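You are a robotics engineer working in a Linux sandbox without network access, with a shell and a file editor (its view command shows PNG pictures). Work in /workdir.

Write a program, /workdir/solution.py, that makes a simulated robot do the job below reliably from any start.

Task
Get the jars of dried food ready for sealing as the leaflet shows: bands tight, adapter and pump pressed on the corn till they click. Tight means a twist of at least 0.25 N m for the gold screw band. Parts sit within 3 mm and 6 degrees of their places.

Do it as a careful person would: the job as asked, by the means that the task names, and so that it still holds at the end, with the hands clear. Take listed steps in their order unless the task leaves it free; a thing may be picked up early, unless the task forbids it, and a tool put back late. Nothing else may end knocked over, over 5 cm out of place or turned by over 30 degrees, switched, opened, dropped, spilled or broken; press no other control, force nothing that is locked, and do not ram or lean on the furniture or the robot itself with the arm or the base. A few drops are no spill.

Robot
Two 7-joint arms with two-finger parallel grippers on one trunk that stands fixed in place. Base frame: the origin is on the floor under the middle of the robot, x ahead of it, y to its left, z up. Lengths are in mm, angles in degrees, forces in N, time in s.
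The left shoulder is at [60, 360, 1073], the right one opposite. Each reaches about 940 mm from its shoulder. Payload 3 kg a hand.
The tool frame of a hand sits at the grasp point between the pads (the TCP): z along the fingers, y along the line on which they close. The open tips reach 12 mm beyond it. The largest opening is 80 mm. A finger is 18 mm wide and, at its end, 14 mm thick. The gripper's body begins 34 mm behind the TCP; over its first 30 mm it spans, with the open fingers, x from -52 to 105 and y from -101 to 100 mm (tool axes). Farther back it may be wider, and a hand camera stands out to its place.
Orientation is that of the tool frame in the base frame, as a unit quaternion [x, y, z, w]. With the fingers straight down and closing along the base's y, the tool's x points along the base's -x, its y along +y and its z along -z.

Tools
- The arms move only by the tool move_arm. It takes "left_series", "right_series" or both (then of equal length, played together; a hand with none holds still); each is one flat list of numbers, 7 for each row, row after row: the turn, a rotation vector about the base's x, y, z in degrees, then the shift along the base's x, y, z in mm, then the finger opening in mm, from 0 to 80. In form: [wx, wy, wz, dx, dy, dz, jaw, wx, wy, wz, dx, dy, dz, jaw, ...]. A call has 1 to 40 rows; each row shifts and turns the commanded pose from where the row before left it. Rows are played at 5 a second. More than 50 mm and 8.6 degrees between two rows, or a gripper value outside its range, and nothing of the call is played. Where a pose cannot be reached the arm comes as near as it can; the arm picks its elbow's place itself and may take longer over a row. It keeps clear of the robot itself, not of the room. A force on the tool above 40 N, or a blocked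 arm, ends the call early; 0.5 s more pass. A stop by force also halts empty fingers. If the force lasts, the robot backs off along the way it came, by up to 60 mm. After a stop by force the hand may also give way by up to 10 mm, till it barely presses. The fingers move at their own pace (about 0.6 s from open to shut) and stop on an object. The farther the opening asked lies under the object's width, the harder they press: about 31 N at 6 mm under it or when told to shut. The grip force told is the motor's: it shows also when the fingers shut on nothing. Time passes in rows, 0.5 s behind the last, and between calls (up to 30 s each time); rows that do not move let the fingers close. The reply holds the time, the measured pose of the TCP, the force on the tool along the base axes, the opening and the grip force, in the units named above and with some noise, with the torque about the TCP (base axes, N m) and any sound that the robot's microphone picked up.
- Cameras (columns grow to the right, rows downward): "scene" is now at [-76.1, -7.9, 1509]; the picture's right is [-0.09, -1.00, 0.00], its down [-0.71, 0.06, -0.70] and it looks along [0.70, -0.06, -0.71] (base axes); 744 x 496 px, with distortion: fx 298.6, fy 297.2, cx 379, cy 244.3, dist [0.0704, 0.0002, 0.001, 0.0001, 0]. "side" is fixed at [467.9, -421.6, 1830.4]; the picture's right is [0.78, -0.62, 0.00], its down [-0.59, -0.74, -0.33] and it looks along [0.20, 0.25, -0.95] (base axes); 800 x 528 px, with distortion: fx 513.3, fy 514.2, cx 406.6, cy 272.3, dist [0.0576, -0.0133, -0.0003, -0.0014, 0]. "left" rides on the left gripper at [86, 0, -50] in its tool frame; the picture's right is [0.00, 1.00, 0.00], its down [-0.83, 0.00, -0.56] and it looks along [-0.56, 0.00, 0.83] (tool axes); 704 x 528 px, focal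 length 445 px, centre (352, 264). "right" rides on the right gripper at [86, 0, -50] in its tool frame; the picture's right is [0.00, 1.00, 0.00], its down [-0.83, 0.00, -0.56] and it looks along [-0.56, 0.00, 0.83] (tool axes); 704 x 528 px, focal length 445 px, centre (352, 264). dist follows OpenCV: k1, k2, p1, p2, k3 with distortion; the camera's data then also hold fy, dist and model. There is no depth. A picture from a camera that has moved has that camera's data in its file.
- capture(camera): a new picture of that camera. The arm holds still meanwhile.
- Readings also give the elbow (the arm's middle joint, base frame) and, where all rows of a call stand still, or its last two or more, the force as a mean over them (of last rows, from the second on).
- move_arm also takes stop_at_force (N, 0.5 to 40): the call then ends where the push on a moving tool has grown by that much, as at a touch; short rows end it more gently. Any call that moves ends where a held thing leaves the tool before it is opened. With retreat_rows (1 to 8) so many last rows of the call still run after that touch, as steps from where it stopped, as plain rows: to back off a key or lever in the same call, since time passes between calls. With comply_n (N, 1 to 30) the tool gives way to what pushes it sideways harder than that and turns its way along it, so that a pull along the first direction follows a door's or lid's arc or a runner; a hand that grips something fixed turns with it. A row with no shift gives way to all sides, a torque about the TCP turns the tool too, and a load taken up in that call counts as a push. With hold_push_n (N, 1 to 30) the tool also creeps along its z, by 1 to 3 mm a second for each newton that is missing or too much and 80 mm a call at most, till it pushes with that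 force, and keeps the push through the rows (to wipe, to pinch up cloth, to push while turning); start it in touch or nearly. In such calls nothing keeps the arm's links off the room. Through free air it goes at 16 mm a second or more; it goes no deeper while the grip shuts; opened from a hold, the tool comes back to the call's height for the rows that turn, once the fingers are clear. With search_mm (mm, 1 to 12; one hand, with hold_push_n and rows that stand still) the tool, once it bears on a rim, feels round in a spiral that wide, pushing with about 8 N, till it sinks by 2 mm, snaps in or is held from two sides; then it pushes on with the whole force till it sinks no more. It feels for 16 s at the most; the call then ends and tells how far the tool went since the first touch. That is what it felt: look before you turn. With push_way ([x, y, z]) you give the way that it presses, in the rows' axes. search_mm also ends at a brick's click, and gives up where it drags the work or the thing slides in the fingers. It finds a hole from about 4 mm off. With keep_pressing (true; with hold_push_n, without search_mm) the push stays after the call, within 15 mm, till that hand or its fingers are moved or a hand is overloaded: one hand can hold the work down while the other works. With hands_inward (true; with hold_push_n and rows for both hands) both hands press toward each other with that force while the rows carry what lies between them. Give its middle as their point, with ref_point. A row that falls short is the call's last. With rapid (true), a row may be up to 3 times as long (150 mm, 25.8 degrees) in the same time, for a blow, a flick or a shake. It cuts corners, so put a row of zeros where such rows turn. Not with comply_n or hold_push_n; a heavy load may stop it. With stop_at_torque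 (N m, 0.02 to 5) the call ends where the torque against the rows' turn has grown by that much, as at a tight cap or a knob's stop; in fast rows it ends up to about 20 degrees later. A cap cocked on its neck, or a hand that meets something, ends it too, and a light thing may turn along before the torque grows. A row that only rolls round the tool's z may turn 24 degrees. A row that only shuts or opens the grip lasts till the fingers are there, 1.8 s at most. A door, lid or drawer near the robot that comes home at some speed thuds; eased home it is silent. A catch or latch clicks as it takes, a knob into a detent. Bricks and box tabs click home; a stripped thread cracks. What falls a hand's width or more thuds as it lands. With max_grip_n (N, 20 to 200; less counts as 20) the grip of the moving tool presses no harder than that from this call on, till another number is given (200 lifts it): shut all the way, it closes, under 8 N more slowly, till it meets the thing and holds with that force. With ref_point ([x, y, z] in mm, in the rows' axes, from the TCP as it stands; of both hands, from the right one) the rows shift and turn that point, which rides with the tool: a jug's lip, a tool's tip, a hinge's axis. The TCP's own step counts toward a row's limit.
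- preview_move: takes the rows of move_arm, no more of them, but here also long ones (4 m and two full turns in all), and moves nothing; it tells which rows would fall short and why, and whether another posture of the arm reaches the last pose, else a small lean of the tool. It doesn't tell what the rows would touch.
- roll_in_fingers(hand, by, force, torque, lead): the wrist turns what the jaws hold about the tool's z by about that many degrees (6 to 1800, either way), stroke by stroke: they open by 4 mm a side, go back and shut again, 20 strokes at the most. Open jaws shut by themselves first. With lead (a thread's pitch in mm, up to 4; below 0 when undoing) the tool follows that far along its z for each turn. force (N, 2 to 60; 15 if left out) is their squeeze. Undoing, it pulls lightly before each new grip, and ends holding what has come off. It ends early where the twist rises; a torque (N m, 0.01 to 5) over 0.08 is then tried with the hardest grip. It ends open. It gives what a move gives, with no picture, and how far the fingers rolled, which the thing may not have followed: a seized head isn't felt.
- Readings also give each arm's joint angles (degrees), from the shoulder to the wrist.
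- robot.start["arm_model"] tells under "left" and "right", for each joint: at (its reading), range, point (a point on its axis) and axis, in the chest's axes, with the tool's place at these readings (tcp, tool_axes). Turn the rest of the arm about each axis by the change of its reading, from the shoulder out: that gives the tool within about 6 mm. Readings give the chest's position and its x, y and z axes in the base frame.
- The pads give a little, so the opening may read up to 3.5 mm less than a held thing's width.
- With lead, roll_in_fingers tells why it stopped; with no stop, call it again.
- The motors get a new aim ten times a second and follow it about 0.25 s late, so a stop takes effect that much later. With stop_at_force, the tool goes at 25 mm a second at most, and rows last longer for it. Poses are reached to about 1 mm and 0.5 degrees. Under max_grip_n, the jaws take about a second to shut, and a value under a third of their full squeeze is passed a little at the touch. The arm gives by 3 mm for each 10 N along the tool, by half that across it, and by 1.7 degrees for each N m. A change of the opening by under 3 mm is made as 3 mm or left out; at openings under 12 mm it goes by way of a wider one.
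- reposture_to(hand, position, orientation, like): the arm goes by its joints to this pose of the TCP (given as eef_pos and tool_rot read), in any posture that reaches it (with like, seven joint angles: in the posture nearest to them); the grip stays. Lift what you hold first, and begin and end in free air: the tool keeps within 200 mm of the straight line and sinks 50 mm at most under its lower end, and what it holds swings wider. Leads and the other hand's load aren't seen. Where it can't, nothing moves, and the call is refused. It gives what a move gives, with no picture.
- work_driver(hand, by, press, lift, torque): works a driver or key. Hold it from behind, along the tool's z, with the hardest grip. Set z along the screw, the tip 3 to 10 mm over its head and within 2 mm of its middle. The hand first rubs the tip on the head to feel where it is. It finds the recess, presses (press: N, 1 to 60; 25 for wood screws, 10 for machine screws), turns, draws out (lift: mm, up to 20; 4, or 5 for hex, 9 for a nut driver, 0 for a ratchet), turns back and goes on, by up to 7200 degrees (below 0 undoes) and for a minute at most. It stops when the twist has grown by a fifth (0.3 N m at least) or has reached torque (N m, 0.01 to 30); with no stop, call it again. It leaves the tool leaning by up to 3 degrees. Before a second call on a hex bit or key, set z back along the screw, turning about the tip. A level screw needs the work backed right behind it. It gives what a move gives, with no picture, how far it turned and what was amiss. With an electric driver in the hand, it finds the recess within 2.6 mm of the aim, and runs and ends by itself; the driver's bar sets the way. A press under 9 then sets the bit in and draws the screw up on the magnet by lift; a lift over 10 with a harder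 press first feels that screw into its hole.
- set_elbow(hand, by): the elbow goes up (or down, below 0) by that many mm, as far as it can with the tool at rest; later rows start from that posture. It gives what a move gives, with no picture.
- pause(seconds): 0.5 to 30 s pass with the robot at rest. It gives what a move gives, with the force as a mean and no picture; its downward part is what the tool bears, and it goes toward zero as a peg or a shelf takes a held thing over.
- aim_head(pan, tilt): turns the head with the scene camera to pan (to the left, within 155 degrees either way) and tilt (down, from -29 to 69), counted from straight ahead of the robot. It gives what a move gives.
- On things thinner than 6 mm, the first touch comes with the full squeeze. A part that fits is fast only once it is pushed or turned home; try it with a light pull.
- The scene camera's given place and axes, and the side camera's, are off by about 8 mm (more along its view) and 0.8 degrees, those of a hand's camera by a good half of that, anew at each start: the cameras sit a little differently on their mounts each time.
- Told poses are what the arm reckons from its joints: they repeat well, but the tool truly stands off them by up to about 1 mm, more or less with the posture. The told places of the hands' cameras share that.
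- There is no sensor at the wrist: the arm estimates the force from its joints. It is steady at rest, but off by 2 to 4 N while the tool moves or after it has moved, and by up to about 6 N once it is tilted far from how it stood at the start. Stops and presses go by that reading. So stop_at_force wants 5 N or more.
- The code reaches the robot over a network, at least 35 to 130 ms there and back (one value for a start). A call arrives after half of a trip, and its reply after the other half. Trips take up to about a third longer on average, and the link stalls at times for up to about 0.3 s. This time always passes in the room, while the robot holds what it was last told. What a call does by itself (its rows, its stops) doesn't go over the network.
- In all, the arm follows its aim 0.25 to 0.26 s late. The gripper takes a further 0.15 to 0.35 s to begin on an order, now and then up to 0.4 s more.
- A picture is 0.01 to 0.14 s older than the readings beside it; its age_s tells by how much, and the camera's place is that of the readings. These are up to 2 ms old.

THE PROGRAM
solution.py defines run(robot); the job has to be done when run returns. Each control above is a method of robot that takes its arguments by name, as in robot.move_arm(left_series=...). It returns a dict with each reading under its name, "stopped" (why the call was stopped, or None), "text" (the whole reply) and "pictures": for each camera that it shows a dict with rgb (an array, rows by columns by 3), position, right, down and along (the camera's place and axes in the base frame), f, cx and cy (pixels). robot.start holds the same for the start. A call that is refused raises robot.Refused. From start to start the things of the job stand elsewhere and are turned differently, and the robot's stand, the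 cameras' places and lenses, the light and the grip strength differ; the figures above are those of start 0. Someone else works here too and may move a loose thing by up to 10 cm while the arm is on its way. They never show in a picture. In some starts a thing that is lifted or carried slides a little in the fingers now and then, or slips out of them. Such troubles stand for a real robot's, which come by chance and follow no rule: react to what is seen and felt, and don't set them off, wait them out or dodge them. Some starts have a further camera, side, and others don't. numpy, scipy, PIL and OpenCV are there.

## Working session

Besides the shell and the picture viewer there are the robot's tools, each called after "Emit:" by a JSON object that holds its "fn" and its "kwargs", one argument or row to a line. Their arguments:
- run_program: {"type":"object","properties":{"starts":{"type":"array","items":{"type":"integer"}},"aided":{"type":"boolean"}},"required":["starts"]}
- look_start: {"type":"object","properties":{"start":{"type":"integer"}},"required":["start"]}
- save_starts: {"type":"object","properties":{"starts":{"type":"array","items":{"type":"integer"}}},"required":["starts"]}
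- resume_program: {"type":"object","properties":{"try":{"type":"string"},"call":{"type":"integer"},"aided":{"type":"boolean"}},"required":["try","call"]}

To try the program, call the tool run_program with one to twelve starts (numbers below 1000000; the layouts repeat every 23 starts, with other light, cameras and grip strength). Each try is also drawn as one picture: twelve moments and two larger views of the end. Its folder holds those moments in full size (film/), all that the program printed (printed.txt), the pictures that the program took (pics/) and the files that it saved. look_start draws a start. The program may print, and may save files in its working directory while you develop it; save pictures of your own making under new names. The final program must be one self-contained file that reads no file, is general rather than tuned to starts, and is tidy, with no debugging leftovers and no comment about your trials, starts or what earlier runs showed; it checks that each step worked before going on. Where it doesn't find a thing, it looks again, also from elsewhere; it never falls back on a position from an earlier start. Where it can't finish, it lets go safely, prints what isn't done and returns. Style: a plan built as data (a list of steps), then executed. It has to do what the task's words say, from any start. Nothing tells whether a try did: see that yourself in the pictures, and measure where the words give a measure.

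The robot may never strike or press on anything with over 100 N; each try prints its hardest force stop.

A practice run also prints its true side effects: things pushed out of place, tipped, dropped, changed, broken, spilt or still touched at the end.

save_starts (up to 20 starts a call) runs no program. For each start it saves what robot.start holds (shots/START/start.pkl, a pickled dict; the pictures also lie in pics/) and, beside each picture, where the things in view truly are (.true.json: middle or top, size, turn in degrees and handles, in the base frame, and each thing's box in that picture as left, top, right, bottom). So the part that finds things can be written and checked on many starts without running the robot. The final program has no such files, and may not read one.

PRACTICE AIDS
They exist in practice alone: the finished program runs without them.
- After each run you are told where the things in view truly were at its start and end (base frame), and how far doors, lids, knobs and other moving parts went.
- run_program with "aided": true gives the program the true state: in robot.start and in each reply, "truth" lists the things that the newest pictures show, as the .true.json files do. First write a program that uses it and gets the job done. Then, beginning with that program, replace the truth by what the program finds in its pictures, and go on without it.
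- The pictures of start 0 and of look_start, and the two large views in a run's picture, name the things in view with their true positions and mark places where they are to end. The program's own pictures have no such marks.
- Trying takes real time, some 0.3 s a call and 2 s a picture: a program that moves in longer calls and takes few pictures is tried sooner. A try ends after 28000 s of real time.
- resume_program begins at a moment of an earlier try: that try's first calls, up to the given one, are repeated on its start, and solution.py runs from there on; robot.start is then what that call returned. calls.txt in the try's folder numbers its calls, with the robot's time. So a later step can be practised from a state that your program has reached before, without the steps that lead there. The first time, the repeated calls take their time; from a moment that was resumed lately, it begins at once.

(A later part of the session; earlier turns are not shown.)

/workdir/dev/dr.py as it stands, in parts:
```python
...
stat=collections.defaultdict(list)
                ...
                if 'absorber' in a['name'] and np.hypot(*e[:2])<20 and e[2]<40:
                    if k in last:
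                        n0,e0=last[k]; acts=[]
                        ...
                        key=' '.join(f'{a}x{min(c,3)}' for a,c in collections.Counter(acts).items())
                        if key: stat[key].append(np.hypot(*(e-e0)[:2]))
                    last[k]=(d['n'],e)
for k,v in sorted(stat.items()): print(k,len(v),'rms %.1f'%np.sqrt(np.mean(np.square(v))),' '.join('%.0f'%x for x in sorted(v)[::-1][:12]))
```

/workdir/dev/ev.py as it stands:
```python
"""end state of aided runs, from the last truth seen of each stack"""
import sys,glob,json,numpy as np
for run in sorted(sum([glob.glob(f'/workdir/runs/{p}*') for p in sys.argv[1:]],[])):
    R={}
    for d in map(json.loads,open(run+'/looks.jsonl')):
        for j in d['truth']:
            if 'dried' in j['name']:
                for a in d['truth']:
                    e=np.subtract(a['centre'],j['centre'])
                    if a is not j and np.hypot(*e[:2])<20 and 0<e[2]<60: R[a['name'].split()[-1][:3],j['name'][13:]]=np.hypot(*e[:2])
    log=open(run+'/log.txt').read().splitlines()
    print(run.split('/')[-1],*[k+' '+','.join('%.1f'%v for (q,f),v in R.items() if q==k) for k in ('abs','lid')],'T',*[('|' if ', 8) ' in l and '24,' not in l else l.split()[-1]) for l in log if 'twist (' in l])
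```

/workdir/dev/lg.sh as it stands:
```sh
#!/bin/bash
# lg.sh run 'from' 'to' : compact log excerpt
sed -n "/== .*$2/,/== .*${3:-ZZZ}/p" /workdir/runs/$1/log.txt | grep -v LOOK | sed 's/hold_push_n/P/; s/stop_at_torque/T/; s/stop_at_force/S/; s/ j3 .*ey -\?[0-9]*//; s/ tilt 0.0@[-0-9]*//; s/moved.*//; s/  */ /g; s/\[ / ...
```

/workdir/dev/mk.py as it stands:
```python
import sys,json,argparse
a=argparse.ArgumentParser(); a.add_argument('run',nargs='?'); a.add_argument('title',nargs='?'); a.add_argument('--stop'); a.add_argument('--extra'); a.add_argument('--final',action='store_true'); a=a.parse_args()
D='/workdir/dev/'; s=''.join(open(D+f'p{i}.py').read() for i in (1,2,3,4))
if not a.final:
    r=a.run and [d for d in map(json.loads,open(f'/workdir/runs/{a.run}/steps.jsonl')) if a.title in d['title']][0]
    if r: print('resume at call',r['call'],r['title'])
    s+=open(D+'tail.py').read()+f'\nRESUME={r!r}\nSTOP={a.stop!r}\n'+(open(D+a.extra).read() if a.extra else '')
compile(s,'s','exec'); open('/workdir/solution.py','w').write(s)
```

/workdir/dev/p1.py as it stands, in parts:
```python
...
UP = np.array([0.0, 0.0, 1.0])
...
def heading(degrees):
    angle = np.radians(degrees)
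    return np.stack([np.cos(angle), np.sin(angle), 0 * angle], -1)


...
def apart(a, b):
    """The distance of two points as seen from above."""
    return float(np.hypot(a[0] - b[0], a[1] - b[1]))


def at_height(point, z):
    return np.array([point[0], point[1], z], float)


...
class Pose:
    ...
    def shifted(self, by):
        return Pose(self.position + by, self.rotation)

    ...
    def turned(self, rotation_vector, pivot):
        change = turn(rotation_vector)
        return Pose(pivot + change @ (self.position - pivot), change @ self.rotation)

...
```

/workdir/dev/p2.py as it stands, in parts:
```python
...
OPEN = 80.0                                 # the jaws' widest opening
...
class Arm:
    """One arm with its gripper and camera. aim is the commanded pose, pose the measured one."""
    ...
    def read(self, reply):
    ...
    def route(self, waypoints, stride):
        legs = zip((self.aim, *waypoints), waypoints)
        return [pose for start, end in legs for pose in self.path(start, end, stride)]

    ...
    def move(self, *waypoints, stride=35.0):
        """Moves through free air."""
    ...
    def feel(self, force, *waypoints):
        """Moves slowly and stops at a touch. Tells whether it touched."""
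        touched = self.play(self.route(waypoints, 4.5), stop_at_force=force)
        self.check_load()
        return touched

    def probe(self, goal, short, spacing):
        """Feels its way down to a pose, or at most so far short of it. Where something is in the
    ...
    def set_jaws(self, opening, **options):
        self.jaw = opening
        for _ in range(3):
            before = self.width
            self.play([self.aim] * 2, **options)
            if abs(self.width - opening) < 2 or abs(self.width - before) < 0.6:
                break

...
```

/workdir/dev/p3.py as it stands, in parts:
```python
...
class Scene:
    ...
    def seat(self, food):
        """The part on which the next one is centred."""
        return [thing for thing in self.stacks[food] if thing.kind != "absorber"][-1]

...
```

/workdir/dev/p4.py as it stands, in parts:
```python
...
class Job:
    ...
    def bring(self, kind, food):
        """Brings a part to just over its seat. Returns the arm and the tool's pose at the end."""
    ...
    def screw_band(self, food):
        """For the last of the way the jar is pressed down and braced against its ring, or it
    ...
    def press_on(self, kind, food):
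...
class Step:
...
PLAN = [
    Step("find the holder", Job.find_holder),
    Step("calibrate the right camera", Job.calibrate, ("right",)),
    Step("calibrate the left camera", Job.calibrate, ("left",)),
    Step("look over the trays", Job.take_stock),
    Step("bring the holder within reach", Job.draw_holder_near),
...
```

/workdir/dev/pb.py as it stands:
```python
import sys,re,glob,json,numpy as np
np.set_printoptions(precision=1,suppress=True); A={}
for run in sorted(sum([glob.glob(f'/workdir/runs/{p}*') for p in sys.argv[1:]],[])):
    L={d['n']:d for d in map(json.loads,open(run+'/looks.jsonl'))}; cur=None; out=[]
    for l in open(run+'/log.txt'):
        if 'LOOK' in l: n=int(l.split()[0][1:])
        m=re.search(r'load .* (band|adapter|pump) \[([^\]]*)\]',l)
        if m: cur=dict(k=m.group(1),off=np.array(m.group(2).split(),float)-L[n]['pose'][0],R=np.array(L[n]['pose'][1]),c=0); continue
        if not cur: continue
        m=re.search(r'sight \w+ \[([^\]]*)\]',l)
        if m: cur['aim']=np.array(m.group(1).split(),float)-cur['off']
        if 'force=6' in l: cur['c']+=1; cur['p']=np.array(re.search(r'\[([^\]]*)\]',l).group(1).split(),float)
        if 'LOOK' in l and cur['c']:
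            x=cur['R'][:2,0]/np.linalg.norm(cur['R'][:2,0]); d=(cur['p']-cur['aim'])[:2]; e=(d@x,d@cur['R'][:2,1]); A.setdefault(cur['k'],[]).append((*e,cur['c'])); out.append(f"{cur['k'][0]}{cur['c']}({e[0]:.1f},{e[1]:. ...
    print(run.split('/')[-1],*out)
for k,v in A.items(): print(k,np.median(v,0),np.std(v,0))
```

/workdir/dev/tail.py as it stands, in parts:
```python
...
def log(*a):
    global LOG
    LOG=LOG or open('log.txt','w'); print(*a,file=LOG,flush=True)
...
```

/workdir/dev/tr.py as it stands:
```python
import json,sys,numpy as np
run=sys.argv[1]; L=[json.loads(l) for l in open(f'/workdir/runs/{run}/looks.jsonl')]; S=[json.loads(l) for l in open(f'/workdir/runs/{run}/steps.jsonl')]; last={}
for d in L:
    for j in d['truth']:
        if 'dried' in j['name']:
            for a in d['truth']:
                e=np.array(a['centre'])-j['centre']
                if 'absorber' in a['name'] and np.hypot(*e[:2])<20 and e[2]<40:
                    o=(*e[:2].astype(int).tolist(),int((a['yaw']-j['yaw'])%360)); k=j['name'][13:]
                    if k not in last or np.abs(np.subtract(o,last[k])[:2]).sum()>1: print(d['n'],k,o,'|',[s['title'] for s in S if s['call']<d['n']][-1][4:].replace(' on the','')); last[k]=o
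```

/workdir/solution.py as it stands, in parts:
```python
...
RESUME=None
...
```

Emit:
{"fn": "run_program", "kwargs": {
  "starts": [4,8,20,2,9,11],
  "aided": true
}}

```text
start 4: the program ran to its end; ended at 900 s after 433 calls; force stops 0; side effects: none; picture: runs/037_start4/film.png
truly, at the start (base frame, mm): jar holder middle [698.0, -13.0, 758.0], turned 176.0 degrees; jar of dried corn middle [570.0, 188.0, 793.0], turned -93.0 degrees; oxygen absorber middle [580.0, 390.0, 752.0], turned -90.0 degrees; gold jar lid middle [588.0, -217.0, 758.0], turned -93.0 degrees; jar of dried peas middle [591.0, 285.0, 793.0], turned -90.0 degrees; oxygen absorber middle [650.0, 390.0, 752.0], turned -90.0 degrees; gold jar lid middle [582.0, -317.0, 758.0], turned -93.0 degrees; jar of dried carrots middle [695.0, 185.0, 793.0], turned -90.0 degrees; oxygen absorber middle [778.0, 304.0, 752.0], turned -131.0 degrees; gold jar lid middle [692.0, -223.0, 758.0], turned -93.0 degrees; jar of dried beets middle [695.0, 285.0, 793.0], turned -90.0 degrees; oxygen absorber middle [837.0, 382.0, 752.0], turned 126.0 degrees; gold jar lid middle [686.0, -323.0, 758.0], turned -93.0 degrees; gold screw band middle [576.0, -417.0, 753.0], turned -93.0 degrees; gold screw band middle [680.0, -423.0, 753.0], turned -93.0 degrees; gold screw band middle [791.0, -422.0, 753.0], turned 42.0 degrees
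truly, at the end (base frame, mm): jar holder middle [678.0, -17.0, 758.0], turned 176.0 degrees; jar of dried corn middle [624.0, 43.0, 808.0], turned -84.0 degrees; oxygen absorber middle [732.0, -81.0, 835.0], turned 113.0 degrees; gold jar lid middle [616.0, -73.0, 857.0], turned -126.0 degrees; jar of dried peas middle [740.0, 32.0, 808.0], turned -44.0 degrees; oxygen absorber middle [624.0, 43.0, 835.0], turned -81.0 degrees; gold jar lid middle [624.0, 43.0, 857.0], turned -83.0 degrees; jar of dried carrots middle [730.0, -81.0, 808.0], turned 153.0 degrees; oxygen absorber middle [739.0, 33.0, 835.0], turned -145.0 degrees; gold jar lid middle [731.0, -81.0, 857.0], turned 169.0 degrees; jar of dried beets middle [616.0, -73.0, 808.0], turned -113.0 degrees; oxygen absorber middle [612.0, -74.0, 835.0], turned 53.0 degrees; gold jar lid middle [740.0, 33.0, 857.0], turned -38.0 degrees; gold screw band middle [730.0, -81.0, 852.0], turned -46.0 degrees; gold screw band middle [740.0, 32.0, 852.0], turned 97.0 degrees; gold screw band middle [616.0, -73.0, 852.0], turned 103.0 degrees
screw a band on the peas: the band is no longer where it was
The jars are ready for sealing.

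start 8: the program ran to its end; ended at 847 s after 418 calls; force stops 0; side effects: none; picture: runs/037_start8/film.png
truly, at the start (base frame, mm): jar holder middle [693.0, -29.0, 758.0], turned -92.0 degrees; jar of dried corn middle [541.0, 185.0, 793.0], turned -90.0 degrees; oxygen absorber middle [526.0, 411.0, 752.0], turned -61.0 degrees; gold jar lid middle [521.0, -227.0, 758.0], turned -89.0 degrees; jar of dried peas middle [541.0, 285.0, 793.0], turned -90.0 degrees; oxygen absorber middle [617.0, 404.0, 752.0], turned -12.0 degrees; gold jar lid middle [522.0, -327.0, 758.0], turned -89.0 degrees; jar of dried carrots middle [645.0, 185.0, 793.0], turned -90.0 degrees; oxygen absorber middle [676.0, 370.0, 752.0], turned 167.0 degrees; gold jar lid middle [625.0, -226.0, 758.0], turned -89.0 degrees; jar of dried beets middle [645.0, 285.0, 793.0], turned -90.0 degrees; oxygen absorber middle [771.0, 380.0, 752.0], turned -63.0 degrees; gold jar lid middle [626.0, -326.0, 758.0], turned -89.0 degrees; gold screw band middle [523.0, -427.0, 753.0], turned -89.0 degrees; gold screw band middle [627.0, -426.0, 753.0], turned -89.0 degrees; gold screw band middle [715.0, -387.0, 753.0], turned -83.0 degrees
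truly, at the end (base frame, mm): jar holder middle [679.0, -26.0, 758.0], turned -92.0 degrees; jar of dried corn middle [621.0, -82.0, 808.0], turned -159.0 degrees; oxygen absorber middle [736.0, -86.0, 835.0], turned 156.0 degrees; gold jar lid middle [736.0, -86.0, 857.0], turned -113.0 degrees; jar of dried peas middle [627.0, 34.0, 808.0], turned -133.0 degrees; oxygen absorber middle [620.0, -83.0, 835.0], turned 29.0 degrees; gold jar lid middle [741.0, 28.0, 857.0], turned -3.0 degrees; jar of dried carrots middle [741.0, 28.0, 808.0], turned 155.0 degrees; oxygen absorber middle [627.0, 35.0, 835.0], turned 143.0 degrees; gold jar lid middle [620.0, -82.0, 857.0], turned -159.0 degrees; jar of dried beets middle [736.0, -86.0, 808.0], turned 87.0 degrees; oxygen absorber middle [738.0, 28.0, 835.0], turned -136.0 degrees; gold jar lid middle [627.0, 34.0, 857.0], turned -112.0 degrees; gold screw band middle [736.0, -86.0, 852.0], turned -40.0 degrees; gold screw band middle [741.0, 28.0, 852.0], turned 50.0 degrees; gold screw band middle [627.0, 34.0, 852.0], turned -12.0 degrees
press the pump into the adapter: the pump did not roll as it should
The jars are ready for sealing.

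start 20: the program ran to its end; ended at 1373 s after 684 calls; force stops 1, the hardest at 40 N; side effects: none; picture: runs/037_start20/film.png
truly, at the start (base frame, mm): jar holder middle [712.0, -120.0, 758.0], turned -7.0 degrees; jar of dried corn middle [535.0, 71.0, 793.0], turned -109.0 degrees; oxygen absorber middle [530.0, 290.0, 752.0], turned -90.0 degrees; gold jar lid middle [541.0, -325.0, 758.0], turned -90.0 degrees; jar of dried peas middle [533.0, 200.0, 793.0], turned -46.0 degrees; oxygen absorber middle [588.0, 311.0, 752.0], turned 167.0 degrees; gold jar lid middle [541.0, -425.0, 758.0], turned -90.0 degrees; jar of dried carrots middle [645.0, 85.0, 793.0], turned -90.0 degrees; oxygen absorber middle [722.0, 218.0, 752.0], turned 169.0 degrees; gold jar lid middle [645.0, -325.0, 758.0], turned -90.0 degrees; jar of dried beets middle [645.0, 185.0, 793.0], turned -90.0 degrees; oxygen absorber middle [742.0, 301.0, 752.0], turned -116.0 degrees; gold jar lid middle [645.0, -425.0, 758.0], turned -90.0 degrees; gold screw band middle [541.0, -525.0, 753.0], turned -90.0 degrees; gold screw band middle [645.0, -525.0, 753.0], turned -90.0 degrees; gold screw band middle [746.0, -451.0, 753.0], turned -139.0 degrees
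truly, at the end (base frame, mm): jar holder middle [674.0, -119.0, 758.0], turned -7.0 degrees; jar of dried corn middle [724.0, -180.0, 808.0], turned -116.0 degrees; oxygen absorber middle [628.0, -53.0, 835.0], turned -142.0 degrees; gold jar lid middle [740.0, -67.0, 857.0], turned -126.0 degrees; jar of dried peas middle [610.0, -165.0, 808.0], turned -145.0 degrees; oxygen absorber middle [741.0, -66.0, 835.0], turned -176.0 degrees; gold jar lid middle [725.0, -181.0, 857.0], turned -80.0 degrees; jar of dried carrots middle [626.0, -51.0, 808.0], turned -142.0 degrees; oxygen absorber middle [612.0, -167.0, 835.0], turned 137.0 degrees; gold jar lid middle [626.0, -51.0, 857.0], turned 146.0 degrees; jar of dried beets middle [739.0, -66.0, 808.0], turned 145.0 degrees; oxygen absorber middle [725.0, -180.0, 835.0], turned 107.0 degrees; gold jar lid middle [610.0, -165.0, 857.0], turned -141.0 degrees; gold screw band middle [739.0, -66.0, 852.0], turned -38.0 degrees; gold screw band middle [626.0, -51.0, 852.0], turned -70.0 degrees; gold screw band middle [610.0, -165.0, 852.0], turned -104.0 degrees
screw a band on the peas: the band does not go down to its seat
screw a band on the beets: the band does not go down to its seat
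press the adapter on the corn: the adapter slipped out of the fingers
press the adapter on the corn: the adapter slipped out of the fingers
press the adapter on the corn: the adapter slipped out of the fingers
press the pump into the adapter: the pump did not roll as it should
The jars are ready for sealing.

start 2: the program ran to its end; ended at 781 s after 392 calls; force stops 0; side effects: none; picture: runs/037_start2/film.png
truly, at the start (base frame, mm): jar holder middle [730.0, -65.0, 758.0], turned -90.0 degrees; jar of dried corn middle [591.0, 135.0, 793.0], turned -90.0 degrees; oxygen absorber middle [578.0, 361.0, 752.0], turned 66.0 degrees; gold jar lid middle [566.0, -280.0, 758.0], turned -86.0 degrees; jar of dried peas middle [591.0, 235.0, 793.0], turned -90.0 degrees; oxygen absorber middle [664.0, 313.0, 752.0], turned 104.0 degrees; gold jar lid middle [573.0, -380.0, 758.0], turned -86.0 degrees; jar of dried carrots middle [706.0, 123.0, 793.0], turned 17.0 degrees; oxygen absorber middle [769.0, 353.0, 752.0], turned 14.0 degrees; gold jar lid middle [670.0, -273.0, 758.0], turned -86.0 degrees; jar of dried beets middle [695.0, 235.0, 793.0], turned -90.0 degrees; oxygen absorber middle [837.0, 313.0, 752.0], turned 28.0 degrees; gold jar lid middle [677.0, -373.0, 758.0], turned -86.0 degrees; gold screw band middle [580.0, -480.0, 753.0], turned -86.0 degrees; gold screw band middle [684.0, -472.0, 753.0], turned -86.0 degrees; gold screw band middle [799.0, -463.0, 753.0], turned 1.0 degrees
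truly, at the end (base frame, mm): jar holder middle [700.0, -64.0, 758.0], turned -91.0 degrees; jar of dried corn middle [645.0, -120.0, 808.0], turned -131.0 degrees; oxygen absorber middle [762.0, -8.0, 835.0], turned 91.0 degrees; gold jar lid middle [759.0, -122.0, 857.0], turned -119.0 degrees; jar of dried peas middle [647.0, -6.0, 808.0], turned -148.0 degrees; oxygen absorber middle [647.0, -7.0, 835.0], turned 76.0 degrees; gold jar lid middle [644.0, -120.0, 857.0], turned -76.0 degrees; jar of dried carrots middle [762.0, -8.0, 808.0], turned -79.0 degrees; oxygen absorber middle [644.0, -119.0, 835.0], turned 54.0 degrees; gold jar lid middle [762.0, -8.0, 857.0], turned -80.0 degrees; jar of dried beets middle [759.0, -122.0, 808.0], turned 95.0 degrees; oxygen absorber middle [763.0, -120.0, 835.0], turned -55.0 degrees; gold jar lid middle [647.0, -6.0, 857.0], turned -115.0 degrees; gold screw band middle [762.0, -8.0, 852.0], turned 160.0 degrees; gold screw band middle [647.0, -6.0, 852.0], turned -41.0 degrees; gold screw band middle [759.0, -122.0, 852.0], turned 152.0 degrees
The jars are ready for sealing.

start 9: the program ran to its end; ended at 829 s after 439 calls; force stops 0; side effects: none; picture: runs/037_start9/film.png
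truly, at the start (base frame, mm): jar holder middle [729.0, 35.0, 758.0], turned -100.0 degrees; jar of dried corn middle [604.0, 238.0, 793.0], turned -88.0 degrees; oxygen absorber middle [596.0, 462.0, 752.0], turned 77.0 degrees; gold jar lid middle [574.0, -177.0, 758.0], turned -88.0 degrees; jar of dried peas middle [614.0, 339.0, 793.0], turned -98.0 degrees; oxygen absorber middle [665.0, 429.0, 752.0], turned 136.0 degrees; gold jar lid middle [578.0, -277.0, 758.0], turned -88.0 degrees; jar of dried carrots middle [708.0, 241.0, 793.0], turned -88.0 degrees; oxygen absorber middle [737.0, 475.0, 752.0], turned 97.0 degrees; gold jar lid middle [678.0, -173.0, 758.0], turned -88.0 degrees; jar of dried beets middle [705.0, 341.0, 793.0], turned -88.0 degrees; oxygen absorber middle [829.0, 431.0, 752.0], turned 154.0 degrees; gold jar lid middle [682.0, -273.0, 758.0], turned -88.0 degrees; gold screw band middle [581.0, -377.0, 753.0], turned -88.0 degrees; gold screw band middle [685.0, -373.0, 753.0], turned -88.0 degrees; gold screw band middle [783.0, -309.0, 753.0], turned -46.0 degrees
truly, at the end (base frame, mm): jar holder middle [639.0, 35.0, 758.0], turned -99.0 degrees; jar of dried corn middle [576.0, -13.0, 808.0], turned -130.0 degrees; oxygen absorber middle [575.0, -13.0, 835.0], turned 105.0 degrees; gold jar lid middle [689.0, -31.0, 857.0], turned -122.0 degrees; jar of dried peas middle [596.0, 100.0, 808.0], turned 123.0 degrees; oxygen absorber middle [595.0, 101.0, 835.0], turned 87.0 degrees; jar of dried carrots middle [708.0, 81.0, 808.0], turned -101.0 degrees; oxygen absorber middle [691.0, -31.0, 835.0], turned 103.0 degrees; gold jar lid middle [709.0, 81.0, 857.0], turned -18.0 degrees; jar of dried beets middle [689.0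, -31.0, 808.0], turned -122.0 degrees; oxygen absorber middle [708.0, 80.0, 835.0], turned 112.0 degrees; gold jar lid middle [596.0, 100.0, 857.0], turned -37.0 degrees; gold screw band middle [689.0, -31.0, 852.0], turned -112.0 degrees; gold screw band middle [708.0, 81.0, 852.0], turned -21.0 degrees; gold screw band middle [596.0, 100.0, 852.0], turned 20.0 degrees; teal jar adapter middle [576.0, -13.0, 866.0], turned -68.0 degrees
screw a band on the peas: the band does not go down to its seat
The jars are ready for sealing.

start 11: the program ran to its end; ended at 1027 s after 508 calls; force stops 0; side effects: none; picture: runs/037_start11/film.png
truly, at the start (base frame, mm): jar holder middle [685.0, -70.0, 758.0], turned -84.0 degrees; jar of dried corn middle [591.0, 135.0, 793.0], turned -90.0 degrees; oxygen absorber middle [559.0, 356.0, 752.0], turned 108.0 degrees; gold jar lid middle [602.0, -279.0, 758.0], turned -89.0 degrees; jar of dried peas middle [591.0, 235.0, 793.0], turned -90.0 degrees; oxygen absorber middle [620.0, 361.0, 752.0], turned 87.0 degrees; gold jar lid middle [604.0, -379.0, 758.0], turned -89.0 degrees; jar of dried carrots middle [695.0, 135.0, 793.0], turned -90.0 degrees; oxygen absorber middle [762.0, 343.0, 752.0], turned -163.0 degrees; gold jar lid middle [706.0, -276.0, 758.0], turned -89.0 degrees; jar of dried beets middle [695.0, 235.0, 793.0], turned -90.0 degrees; oxygen absorber middle [812.0, 273.0, 752.0], turned -8.0 degrees; gold jar lid middle [708.0, -376.0, 758.0], turned -89.0 degrees; gold screw band middle [607.0, -479.0, 753.0], turned -89.0 degrees; gold screw band middle [711.0, -476.0, 753.0], turned -89.0 degrees; gold screw band middle [815.0, -473.0, 753.0], turned -89.0 degrees
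truly, at the end (base frame, mm): jar holder middle [685.0, -70.0, 758.0], turned -84.0 degrees; jar of dried corn middle [636.0, -132.0, 808.0], turned -141.0 degrees; oxygen absorber middle [751.0, -120.0, 835.0], turned -51.0 degrees; gold jar lid middle [751.0, -120.0, 857.0], turned -169.0 degrees; jar of dried peas middle [624.0, -18.0, 808.0], turned -121.0 degrees; oxygen absorber middle [634.0, -129.0, 835.0], turned 39.0 degrees; gold jar lid middle [740.0, -7.0, 857.0], turned -79.0 degrees; jar of dried carrots middle [740.0, -6.0, 808.0], turned -171.0 degrees; oxygen absorber middle [740.0, -6.0, 835.0], turned -163.0 degrees; gold jar lid middle [636.0, -132.0, 857.0], turned -110.0 degrees; jar of dried beets middle [751.0, -120.0, 808.0], turned 110.0 degrees; oxygen absorber middle [624.0, -19.0, 835.0], turned -78.0 degrees; gold jar lid middle [627.0, -13.0, 858.0], turned -57.0 degrees; gold screw band middle [607.0, -479.0, 753.0], turned -89.0 degrees; gold screw band middle [629.0, -7.0, 860.0], turned -69.0 degrees; gold screw band middle [615.0, -371.0, 753.0], turned -89.0 degrees
stand the beets in the holder: the jaws shut to 0 mm instead of 65 mm
lay a lid on the corn: the lid is not to be seen on the jar
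lay a lid on the corn: the lid does not stay in the middle
screw a band on the peas: the band is not where it should be
screw a band on the peas: the band does not go down to its seat
Not to be seen: band
screw a band on the peas: the lid is not where it should be
Not to be seen: band
screw a band on the peas: the lid is not where it should be
Not to be seen: band
screw a band on the peas: the lid is not where it should be
Not done: screw a band on the peas; screw a band on the carrots; screw a band on the beets; press the adapter on the corn; press the pump into the adapter
```

```bash
cd /workdir/dev; python ev.py 037; python pb.py 037 | head -6
```

```text
037_start11 abs 1.0,3.6,0.0,0.0 lid 5.8,0.0,1.0,0.0 T
037_start2 abs 1.0,1.4,0.0,4.5 lid 0.0,1.0,0.0,0.0 T | 0.64 | 0.56 | 0.39
037_start20 abs 2.8,1.0,2.8,2.0 lid 0.0,1.4,0.0,1.4 T | 0.35 0.55 | 0.06 0.34 0.70 | 0.60
037_start4 abs 1.4,0.0,2.0,4.1 lid 1.0,0.0,1.0,0.0 T | 0.82 | 0.52 | 0.55
037_start8 abs 1.0,1.4,3.0,0.0 lid 0.0,1.0,0.0,0.0 T | 0.47 | 0.39 | 0.49
037_start9 abs 1.4,1.0,1.0,2.0 lid 0.0,0.0,1.0,0.0 T | 0.54 | 0.58 | 0.51
037_start11 b2(-0.1,0.1) b24(1.3,-1.4)
037_start2 b3(0.9,-0.3) b2(-1.2,0.3) b4(-0.6,-0.5) a1(-0.5,-0.2) p1(-1.0,-0.1)
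037_start20 b24(1.4,-1.8) b9(-1.1,-0.7) b2(-0.1,0.2) b24(1.0,-1.8) b1(0.6,-0.3) a1(-0.5,0.5) p1(0.6,-0.1)
037_start4 b1(-0.5,0.5) b2(-0.7,0.5) b3(0.4,-0.3) a1(-0.0,-0.2) p1(-1.0,-0.3)
037_start8 b4(-0.7,0.5) b2(-0.5,0.6) b1(0.0,-0.4) a1(0.5,-0.9) p1(-0.4,0.0)
037_start9 b24(2.1,-2.0) b4(-0.9,-0.2) b2(-0.6,0.8) b1(0.2,0.1) a1(0.1,0.2) p1(-0.7,0.1)
```

```bash
cd /workdir/dev; for s in 4 2 8; do echo start $s; python tr.py 037_start$s | grep -v 'an abs'; done; ./lg.sh 037_start2 'band on the beets' 'adapter' | sed 's/ as was asked.*//' | sed -n '8,45p' | grep -v 'move2 [m[]'
```

```text
start 4
334 carrots (2, 0, 320) | w a band beets
348 beets (-2, -3, 165) | w a band beets
371 beets (-4, -1, 166) | s the adapter corn
start 2
209 peas (1, 0, 224) | a lid peas
265 peas (0, -2, 225) | w a band peas
339 beets (2, 5, 211) | w a band beets
348 beets (3, 4, 210) | w a band beets
362 beets (4, 2, 210) | s the adapter corn
376 corn (0, 1, 185) | s the adapter corn
start 8
258 peas (0, 1, 276) | w a band peas
293 carrots (-2, -1, 69) | w a band carrots
316 carrots (-3, 0, 69) | w a band beets
363 corn (-1, -2, 188) | s the adapter corn
 #327 652s r move20 [747.6 -105.1 937.6] F [0 0 1] Tz 0.13 w 71.8 
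 load [-1. -0.3 10.7] pitch 9.7 band [748.4 -105.6 926.4] tilt 0.3@106 e0.79 c0.71 err [-0.6 0.4 -0.6]
 sight lid [760.4 -121.5 857.2] e0.95 c0.95 err [0.4 0.5 0.2] 
 #329 654s r move4 [760.2 -120.3 885.4] F [0 1 0] Tz 0.04 w 71.8 
 #330 656s r move5 S=6 [760.5 -120.5 877.9] F [2 -1 3] Tz 0.09 w 71.8 row 4 (right): TOUCH
 #332 658s r move4 S=6 [758.7 -120.4 877.8] F [1 -1 2] Tz 0.09 w 71.8 row 2 (right): TOUCH
 #334 660s r move4 S=6 [759.9 -122.5 877.8] F [0 -2 1] Tz 0.03 w 71.8 row 3 (right): TOUCH
 #336 662s r move4 S=6 [759.6 -120.2 867.5] F [1 -1 0] Tz 0.02 w 71.8 row 4 (right): TOUCH
 #338 666s r move4 [752.9 -111.9 931.8] F [0 -1 -2] Tz 0.03 w 79.9 
 sight band [760.3 -121.7 856.3] e0.88 c0.11 err [-0.7 0.3 0.3] 
 #340 668s r move10 [760.9 -121.6 925.6] F [0 -1 1] Tz 0.07 w 79.9 
 #341 672s r move15 S=8 [761.2 -121.2 860.8] F [-2 -1 3] Tz 0.19 w 79.9 
 #344 684s r move40 P=8 T=0.75 [760.4 -122.2 856.3] F [-1 0 9] Tz -0.02 w 71.4 
 #347 687s r move4 [760.6 -121.6 921.3] F [-1 1 -2] Tz 0.13 w 79.9 
 twist ('beets', 270, 8) -0.09
 sight band [760.8 -122.8 851.5] e0.77 c0.09 err [-0.2 0.2 -0.5] 
 #349 692s r move19 [760.8 -121.7 921.5] F [1 0 1] Tz 0.09 w 79.9 
 #350 696s r move15 S=8 [760.1 -121.2 857. ] F [0 0 3] Tz 0.16 w 79.9 
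 #353 702s r move16 P=24 T=0.75 [759.7 -120.9 856. ] F [8 -8 22] Tz 0.50 w 70.7 
 #354 704s r move5 [760.8 -120.9 856.1] F [-1 -1 7] Tz 0.10 w 70.7 
 #356 707s r move4 [758.7 -120.7 916.5] F [1 -2 -2] Tz -0.05 w 79.9 
 twist ('beets', 30, 24, 8) 0.39
 #359 711s r move3 S=8 [761.1 -120.9 872.2] F [0 -1 7] Tz 0.21 w 56.2 
== press the adapter on the corn (call 360)
```

```bash
cd /workdir/dev; cat > x6.py <<'E'

ATTEMPTS=1
def note(food):
    T=SPY.r.capture(camera='right').get('truth') or []
    j=[t for t in T if t['name'].endswith('dried '+food)]
    if j:
        j=j[0]; o={t['name'].split()[-1][:3]:np.subtract(t['centre'],j['centre']).astype(int).tolist() for t in T if t is not j and apart(t['centre'],j['centre'])<20}
        log('   AT',np.array(j['centre'][:2],int),'tilt',j['tilt'],'abs',o.get('abs'),'lid',o.get('lid'))
def experiment(job):
    food='beets'; arm,pose=job.bring('band',food); up=arm.aim; note(food)
    for stride in (4.5,1.0):
        log('   stride',stride)
        for k in range(14):
            s=2.2*heading(137.5*k); arm.move(up.shifted(s-3*UP)); arm.play(arm.route([pose.shifted(s+8*UP)],stride),stop_at_force=6); arm.move(arm.aim.shifted(3*UP)); note(food)
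    log('   stride end')
    play=Arm.play
    def spy(s,poses,**k):
        o=play(s,poses,**k)
        if s.name=='right' and apart(s.pose.position,job.scene.seat(food).foot)<15 and s.pose.position[2]<935: note(food)
        return o
    Arm.play=spy
    for food in ('beets','peas','carrots'): job.screw_band(food)
    food='corn'; job.press_on('adapter',food)
PLAN[[s.title for s in PLAN].index(RESUME['title']):]=[Step(RESUME['title'],experiment)]
E
python mk.py 037_start2 'band on the peas' --extra x6.py;  ./lg.sh 037_start11 'lid on the corn' 'lid on the carrots' | grep 'sight\|load\|TROUBLE\|S=\|grip' | sed 's/ as was asked.*//; s/Tz [-0-9.]* //' | sed -n '5,24p'; for s in 9 20 11; do ./lg.sh 037_start$s 'band on the peas' 'adapter' | grep -A3 'load' | grep -v 'move4' | head -3| sed 's/ as was asked.*//; s/Tz [-0-9.]* //'; done
```

```text
resume at call 249 screw a band on the peas
 load [-0.1 -0. 7.2] pitch -0.5 lid [641.6 -123.8 922.5] tilt 0.4@42 e0.71 c0.96 err [0.6 0.2 0.5]
 sight corn [636.9 -132.2 808. ] e0.92 c0.18 err [0.9 -0.2 0. ] 
 #218 447s r move4 S=6 [636.7 -131.9 864.4] F [1 -2 0] w 66.0 row 4 (right): TOUCH
 sight lid [635.3 -127.8 857.2] e0.65 c1.00 err [1.3 1.2 -0.8] 
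 sight NONE lid [636.9 -132.2 857.2] None
 !! TROUBLE the lid is not to be seen on the jar
 sight lid [624.9 -17. 857.2] e0.95 c0.97 err [-0.1 -0. 0.2] 
 sight lid [633.8 -129.4 857.2] e1.00 c0.69 err [-0.2 -0.4 -0.8] 
 sight carrots [740.7 -6.5 808. ] e0.97 c0.15 err [0.7 -0.5 0. ] 
 sight beets [751.4 -120.1 808. ] e0.99 c0.33 err [0.4 -0.1 -0. ] 
 sight lid [634.5 -127.5 857.2] e0.74 c1.00 err [0.5 1.5 -0.8] 
 sight lid [634.4 -127.7 857.2] e0.74 c0.99 err [0.4 1.3 -0.8] 
 #247 508s r move5 S=8 [635.9 -130.1 863.4] F [0 -3 0] w 79.8 
 #248 509s r move2 max_grip_n=20 [635.9 -130.6 863.6] F [1 -3 -1] w 66.0 
 #249 510s r move2 max_grip_n=20 [635.9 -130.6 863.6] F [1 -3 -1] w 66.0 
 sight lid [637.3 -132.1 857.2] e0.77 c0.97 err [1.3 -0.1 0.2] 
 #254 516s r move5 S=8 [635.9 -130.2 863.4] F [1 -3 -1] w 80.1 
 #255 518s r move2 max_grip_n=20 [635.7 -130.2 863.9] F [2 -4 0] w 65.7 
 #256 519s r move2 max_grip_n=20 [635.7 -130.2 863.9] F [2 -4 0] w 65.7 
 sight lid [636.9 -131.9 857.2] e0.78 c0.99 err [0.9 0.1 0.2] 
 load [-0.6 -0.2 5.4] pitch 0.4 band [610.8 111.3 925.9] tilt 0.5@-149 e0.83 c0.62 err [0.8 -0.7 -0.1]
 sight lid [595.6 98.6 857.2] e0.81 c1.00 err [0.6 -0.4 0.2] 
 #247 470s r move5 S=6 [595.7 99. 873.6] F [0 -2 1] w 70.7 row 4 (right): TOUCH
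 load [-0. -0.1 4.5] pitch -0.6 band [626. -152.3 926.2] tilt 0.6@30 e0.74 c0.26 err [1. 0.7 -0.8]
 sight lid [609.8 -164.7 857.2] e0.88 c1.00 err [0.8 0.3 0.2] 
 #253 496s r move5 S=6 [609.9 -165.1 871.4] F [1 0 1] w 70.7 row 3 (right): TOUCH
 load [-0.5 -0.1 5.2] pitch -1.8 band [638.2 -1.6 926.3] tilt 1.8@50 e0.65 c0.43 err [1.2 1.4 -1.7]
 sight lid [625.3 -17.1 857.2] e0.76 c1.00 err [0.3 -0.1 0.2] 
 #331 656s r move5 S=6 [624.6 -17.5 869.9] F [2 -2 -1] w 71.4 row 4 (right): TOUCH
```

```bash
cd /workdir/dev; cat > t6.py <<'E'
import re,numpy as np,cv2,glob
ims=[]
for run in sorted(glob.glob('/workdir/runs/03[37]*')):
    P=None
    for l in open(run+'/log.txt'):
        if re.search(r'load .* band',l): P=[]
        elif P is not None and 'force=6' in l: P.append(np.array(re.search(r'\[([^\]]*)\]',l).group(1).split(),float))
        elif P and 'LOOK' in l:
            if len(P)>8:
                im=np.full((330,330,3),255,np.uint8); z=max(p[2] for p in P)
                for p in P: cv2.putText(im,'%d'%round(10*(z-p[2])),tuple(((p-P[0])[:2]*42+160).astype(int).tolist()),0,0.45,(0,0,255) if z-p[2]>0.7 else (0,0,0),1)
                cv2.putText(im,run[-11:],(3,14),0,0.45,(255,0,0),1); cv2.rectangle(im,(0,0),(329,329),0); ims.append(im)
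            P=None
while len(ims)%4: ims.append(ims[0]*0)
cv2.imwrite('a.png',np.vstack([np.hstack(ims[i:i+4]) for i in range(0,len(ims),4)]))
E
python t6.py
```

```text
(no output)
```

View /workdir/dev/a.png

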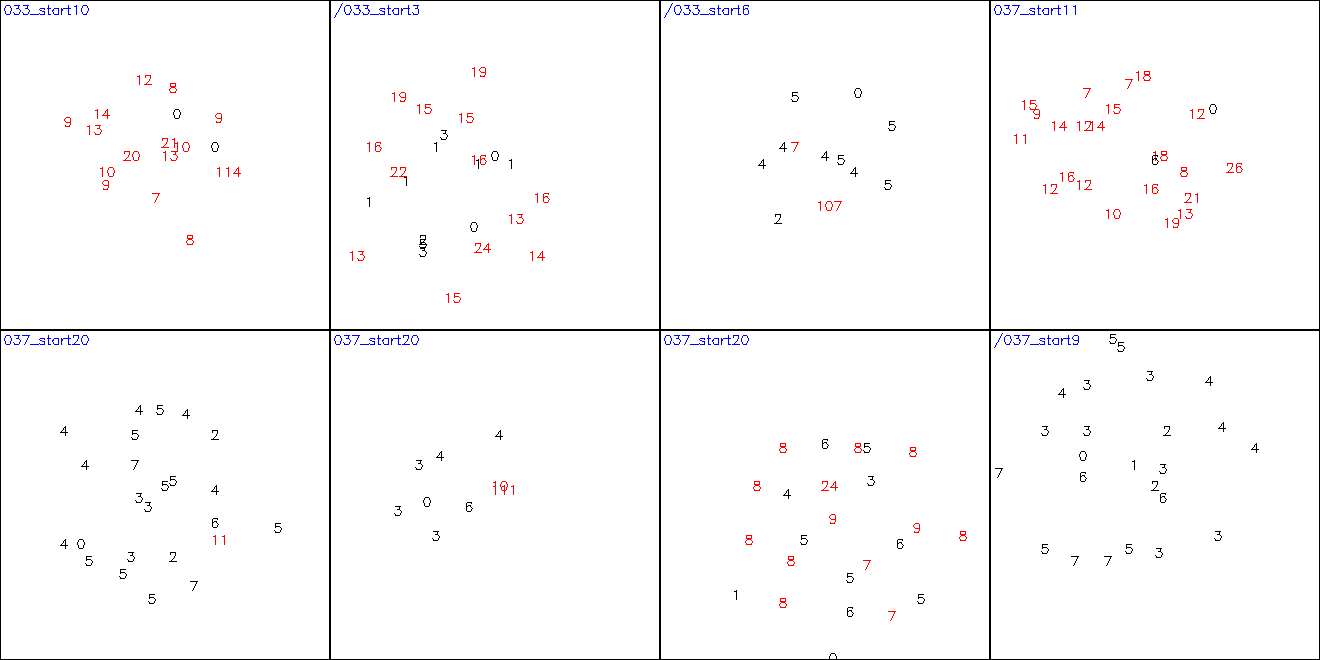

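Emit:
{"fn": "resume_program", "kwargs": {
  "try": "037_start2",
  "call": 249,
  "aided": true
}}

```text
start 2: the program ran to its end; ended at 835 s after 313 calls; force stops 0; side effects: none; picture: runs/038_start2/film.png
truly, at the start (base frame, mm): jar holder middle [730.0, -65.0, 758.0], turned -90.0 degrees; jar of dried corn middle [591.0, 135.0, 793.0], turned -90.0 degrees; oxygen absorber middle [578.0, 361.0, 752.0], turned 66.0 degrees; gold jar lid middle [566.0, -280.0, 758.0], turned -86.0 degrees; jar of dried peas middle [591.0, 235.0, 793.0], turned -90.0 degrees; oxygen absorber middle [664.0, 313.0, 752.0], turned 104.0 degrees; gold jar lid middle [573.0, -380.0, 758.0], turned -86.0 degrees; jar of dried carrots middle [706.0, 123.0, 793.0], turned 17.0 degrees; oxygen absorber middle [769.0, 353.0, 752.0], turned 14.0 degrees; gold jar lid middle [670.0, -273.0, 758.0], turned -86.0 degrees; jar of dried beets middle [695.0, 235.0, 793.0], turned -90.0 degrees; oxygen absorber middle [837.0, 313.0, 752.0], turned 28.0 degrees; gold jar lid middle [677.0, -373.0, 758.0], turned -86.0 degrees; gold screw band middle [580.0, -480.0, 753.0], turned -86.0 degrees; gold screw band middle [684.0, -472.0, 753.0], turned -86.0 degrees; gold screw band middle [799.0, -463.0, 753.0], turned 1.0 degrees
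truly, at the end (base frame, mm): jar holder middle [700.0, -64.0, 758.0], turned -91.0 degrees; jar of dried corn middle [644.0, -121.0, 808.0], turned -131.0 degrees; oxygen absorber middle [762.0, -8.0, 835.0], turned 80.0 degrees; gold jar lid middle [759.0, -123.0, 857.0], turned -124.0 degrees; jar of dried peas middle [647.0, -6.0, 808.0], turned -143.0 degrees; oxygen absorber middle [648.0, -6.0, 835.0], turned 81.0 degrees; gold jar lid middle [644.0, -121.0, 857.0], turned -77.0 degrees; jar of dried carrots middle [761.0, -9.0, 808.0], turned -89.0 degrees; oxygen absorber middle [644.0, -120.0, 835.0], turned 53.0 degrees; gold jar lid middle [761.0, -8.0, 857.0], turned -92.0 degrees; jar of dried beets middle [759.0, -123.0, 808.0], turned 94.0 degrees; oxygen absorber middle [759.0, -123.0, 835.0], turned -58.0 degrees; gold jar lid middle [647.0, -6.0, 857.0], turned -107.0 degrees; gold screw band middle [647.0, -6.0, 852.0], turned 76.0 degrees; gold screw band middle [759.0, -123.0, 852.0], turned -43.0 degrees; gold screw band middle [761.0, -9.0, 852.0], turned 160.0 degrees
The jars are ready for sealing.
```

```bash
cd /workdir/dev; python - <<'E'
import re
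last=None; out=[]
for l in open('/workdir/runs/038_start2/log.txt'):
    if 'stride' in l: out.append('\n'+l.strip()+':')
    if l.startswith(' #') and 'LOOK' not in l:
        m=re.search(r'(force|push_n|grip_n)=(\d+)',l); act=(m.group(1)[0]+m.group(2) if m else 'm')+('T' if 'TOUCH' in l else '')
    if 'load' in l or 'twist' in l: out.append('\n'+l.split()[0][0]+'>')
    if ' AT ' in l:
        m=re.search(r'tilt (\d+) abs (\[[^\]]*\]|None)',l); out.append(f"{act if act!='m' else ''}{'/t'+m.group(1) if m.group(1)!='0' else ''}{m.group(2).replace(', 27]',']').replace(' ','')}")
print(' '.join(out))
E
```

```text
l> [1,0] 
stride 4.5: [1,0] [1,0] [1,0] [1,0] [1,0] [1,0] [1,0] [1,0] [1,0] [1,0] [1,0] [1,0] [1,0] [1,0] 
stride 1.0: [1,0] [1,0] [1,0] [1,0] [1,0] [1,0] [1,0] [1,0] [1,0] [1,0] [1,0] [1,0] [1,0] [1,0] 
stride end: 
l> [1,0] f6T[0,-1] [1,-1] [1,-1] [1,-1] f8[1,-1] g200[0,0] g200[0,0] p8[0,0] [0,0] [0,0] [0,0] 
t> [0,0] f8[0,0] g200[0,0] g200[0,0] p24/t1[1,0] /t1[1,0] [0,0] [0,0] 
t> [0,0] [0,0] f8T[0,0] 
l> [1,0] f6T[1,0] [1,0] f6T/t1[0,-1] [0,0] [0,0] [0,0] f8[0,0] g200[1,0] g200[1,0] p8/t1[1,0] /t1[0,-1] [1,0] [1,0] 
t> [1,0] f8[1,0] g200[1,0] g200[1,0] p24/t1[1,-1] [1,0] [1,0] [1,0] 
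t> [1,0] [1,0] f8[1,0] [1,0] 
l> [0,1] f6T[1,1] [1,1] [1,1] [1,1] f8[1,1] g200[1,1] g200[1,1] p8[1,1] [1,1] [1,1] [1,1] 
t> [1,1] f8[1,1] g200[1,1] g200[1,1] p24/t1[0,0] [1,1] [1,1] [1,1] 
t> [1,1] [1,1] f8[1,1] [1,1] 
l> [0,0] f6[0,0] p20[0,0] [0,0] p25[0,0] [0,0] [0,1]
```

```bash
cd /workdir/dev; python - <<'E'
s=open('dr.py').read()
s=s.replace("                    if k in last:","                    e=complex(*e[:2])*np.exp(-1j*np.radians(j['yaw']))\n                    if k in last:")
s=s.replace("if key: stat[key].append(np.hypot(*(e-e0)[:2]))","if key: stat[key].append((abs(e-e0),run.split('/')[-1].replace('_start','_')+'#%d'%d['n']))")
s=s[:s.index('for k,v in sorted(stat')]+"for k,v in sorted(stat.items()): print(k,len(v),'rms %.1f'%np.sqrt(np.mean([x[0]**2 for x in v])),*['%.1f:%s'%x for x in sorted(v)[::-1][:7] if x[0]>1.9])\n"
open('dr.py','w').write(s)
E
python dr.py 033 037
```

```text
adapterP20x1 adapterP25x1 10 rms 1.3 2.2:037_8#363 2.0:033_10#426
bandP24x1 39 rms 1.1 2.8:037_20#404 1.9:033_3#425
bandP8x1 30 rms 0.9
bandTx1 12 rms 1.1 2.2:037_9#386 2.0:037_20#490
bandTx2 8 rms 1.4 3.0:037_8#293
bandTx3 16 rms 2.0 5.1:037_2#339 2.2:037_4#348 2.2:033_4#280 2.2:037_2#265 2.0:037_20#334 2.0:033_6#342
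lidTx1 39 rms 0.5
pumpP20x1 7 rms 0.8
pumpP20x1 pumpP25x1 1 rms 0.0
pumpTx1 3 rms 0.0
```

```bash
cd /workdir/dev; cat > x7.py <<'E'

ATTEMPTS=1
def note(food):
    T=SPY.r.capture(camera='right').get('truth') or []
    j=[t for t in T if t['name'].endswith('dried '+food)][0]
    o={t['name'].split()[-1][:3]:np.subtract(t['centre'],j['centre']).astype(int).tolist() for t in T if t is not j and apart(t['centre'],j['centre'])<20}
    return '%d,%d'%tuple(o.get('abs',(99,99))[:2])+('/t%d'%j['tilt'] if j['tilt'] else '')+('/z%d'%j['centre'][2] if j['centre'][2]>809 else '')
def experiment(job):
    food='beets'; arm,pose=job.bring('band',food); rng=np.random.default_rng(1)
    for k in range(16):
        out=[]
        try: n=SPY.n; arm.probe(pose.shifted(11*UP),2.2,0.8); out.append('n%d'%((SPY.n-n+1)//2))
        except Trouble: out.append('fail'); arm.move(pose.shifted(21*UP)); print(*out); continue
        out.append('%.0f:'%(arm.pose.position[2]-pose.position[2])+note(food)); here=pose.shifted(at_height(arm.aim.position-pose.position,0))
        for d in (8,0):
            arm.feel(6,here.shifted(d*UP)); out.append('%.0f:'%(arm.pose.position[2]-pose.position[2])+note(food))
        arm.set_jaws(OPEN); out.append('open:'+note(food)); arm.set_jaws(0); out.append('shut:'+note(food))
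        back=arm.aim.turned(24*UP,job.scene.seat(food).foot); arm.move(back.shifted(UP)); arm.feel(12,back.shifted(17*UP)); out.append('off:'+note(food)); print(*out)
        if '/z' in out[-1]: arm.move(back); break
        arm.move(pose.shifted(21*UP))
PLAN[[s.title for s in PLAN].index(RESUME['title']):]=[Step(RESUME['title'],experiment)]
E
python mk.py 037_start2 'band on the beets' --extra x7.py
```

```text
resume at call 321 screw a band on the beets
```

Emit:
{"fn": "resume_program", "kwargs": {
  "try": "037_start2",
  "call": 321,
  "aided": true
}}

```text
start 2: the program ran to its end; ended at 891 s after 270 calls; force stops 0; side effects: sealing band2 is still touched; picture: runs/039_start2/film.png
truly, at the start (base frame, mm): jar holder middle [730.0, -65.0, 758.0], turned -90.0 degrees; jar of dried corn middle [591.0, 135.0, 793.0], turned -90.0 degrees; oxygen absorber middle [578.0, 361.0, 752.0], turned 66.0 degrees; gold jar lid middle [566.0, -280.0, 758.0], turned -86.0 degrees; jar of dried peas middle [591.0, 235.0, 793.0], turned -90.0 degrees; oxygen absorber middle [664.0, 313.0, 752.0], turned 104.0 degrees; gold jar lid middle [573.0, -380.0, 758.0], turned -86.0 degrees; jar of dried carrots middle [706.0, 123.0, 793.0], turned 17.0 degrees; oxygen absorber middle [769.0, 353.0, 752.0], turned 14.0 degrees; gold jar lid middle [670.0, -273.0, 758.0], turned -86.0 degrees; jar of dried beets middle [695.0, 235.0, 793.0], turned -90.0 degrees; oxygen absorber middle [837.0, 313.0, 752.0], turned 28.0 degrees; gold jar lid middle [677.0, -373.0, 758.0], turned -86.0 degrees; gold screw band middle [580.0, -480.0, 753.0], turned -86.0 degrees; gold screw band middle [684.0, -472.0, 753.0], turned -86.0 degrees; gold screw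 band middle [799.0, -463.0, 753.0], turned 1.0 degrees
truly, at the end (base frame, mm): jar holder middle [700.0, -64.0, 758.0], turned -91.0 degrees; jar of dried corn middle [645.0, -120.0, 808.0], turned -130.0 degrees; gold jar lid middle [760.0, -122.0, 857.0], turned -85.0 degrees; jar of dried peas middle [647.0, -6.0, 808.0], turned -148.0 degrees; gold jar lid middle [645.0, -120.0, 857.0], turned -76.0 degrees; jar of dried carrots middle [762.0, -8.0, 808.0], turned -79.0 degrees; gold jar lid middle [762.0, -8.0, 857.0], turned -80.0 degrees; jar of dried beets middle [760.0, -122.0, 808.0], turned 140.0 degrees; gold jar lid middle [647.0, -6.0, 857.0], turned -115.0 degrees; gold screw band middle [762.0, -8.0, 852.0], turned 160.0 degrees; gold screw band middle [647.0, -6.0, 852.0], turned -41.0 degrees; gold screw band middle [760.0, -121.0, 872.0], turned 88.0 degrees; teal jar adapter middle [790.0, -281.0, 769.0], turned 12.0 degrees; cordless vacuum pump middle [824.0, 244.0, 764.0], turned -152.0 degrees; jar lid tray middle [677.0, -373.0, 748.0], turned -86.0 degrees; pump cradle middle [799.0, 185.0, 753.0], turned -90.0 degrees
n1 10:99,99 9:99,99 4:99,99 open:99,99 shut:99,99 off:99,99
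n1 11:99,99 8:99,99 4:99,99 open:99,99 shut:99,99 off:99,99
n1 11:99,99 8:99,99 4:99,99 open:99,99 shut:99,99 off:99,99
n1 11:99,99 8:99,99 5:99,99 open:99,99 shut:99,99 off:99,99
n1 11:99,99 8:99,99 4:99,99 open:99,99 shut:99,99 off:99,99
n1 11:99,99 8:99,99 4:99,99 open:99,99 shut:99,99 off:99,99
n1 11:99,99 9:99,99 4:99,99 open:99,99 shut:99,99 off:99,99
n3 11:99,99 8:99,99 4:99,99 open:99,99 shut:99,99 off:99,99
n1 12:99,99 8:99,99 4:99,99 open:99,99 shut:99,99 off:99,99
n2 11:99,99 8:99,99 4:99,99 open:99,99 shut:99,99 off:99,99
n2 12:99,99 8:99,99 4:99,99 open:99,99 shut:99,99 off:99,99
n1 11:99,99 8:99,99 4:99,99 open:99,99 shut:99,99 off:99,99
n2 11:99,99 7:99,99 4:99,99 open:99,99 shut:99,99 off:99,99
n2 13:99,99 7:99,99 4:99,99 open:99,99 shut:99,99 off:99,99
n1 11:99,99 7:99,99 4:99,99 open:99,99 shut:99,99 off:99,99
n6 12:99,99 8:99,99 3:99,99 open:99,99 shut:99,99 off:99,99
The jars are ready for sealing.
```

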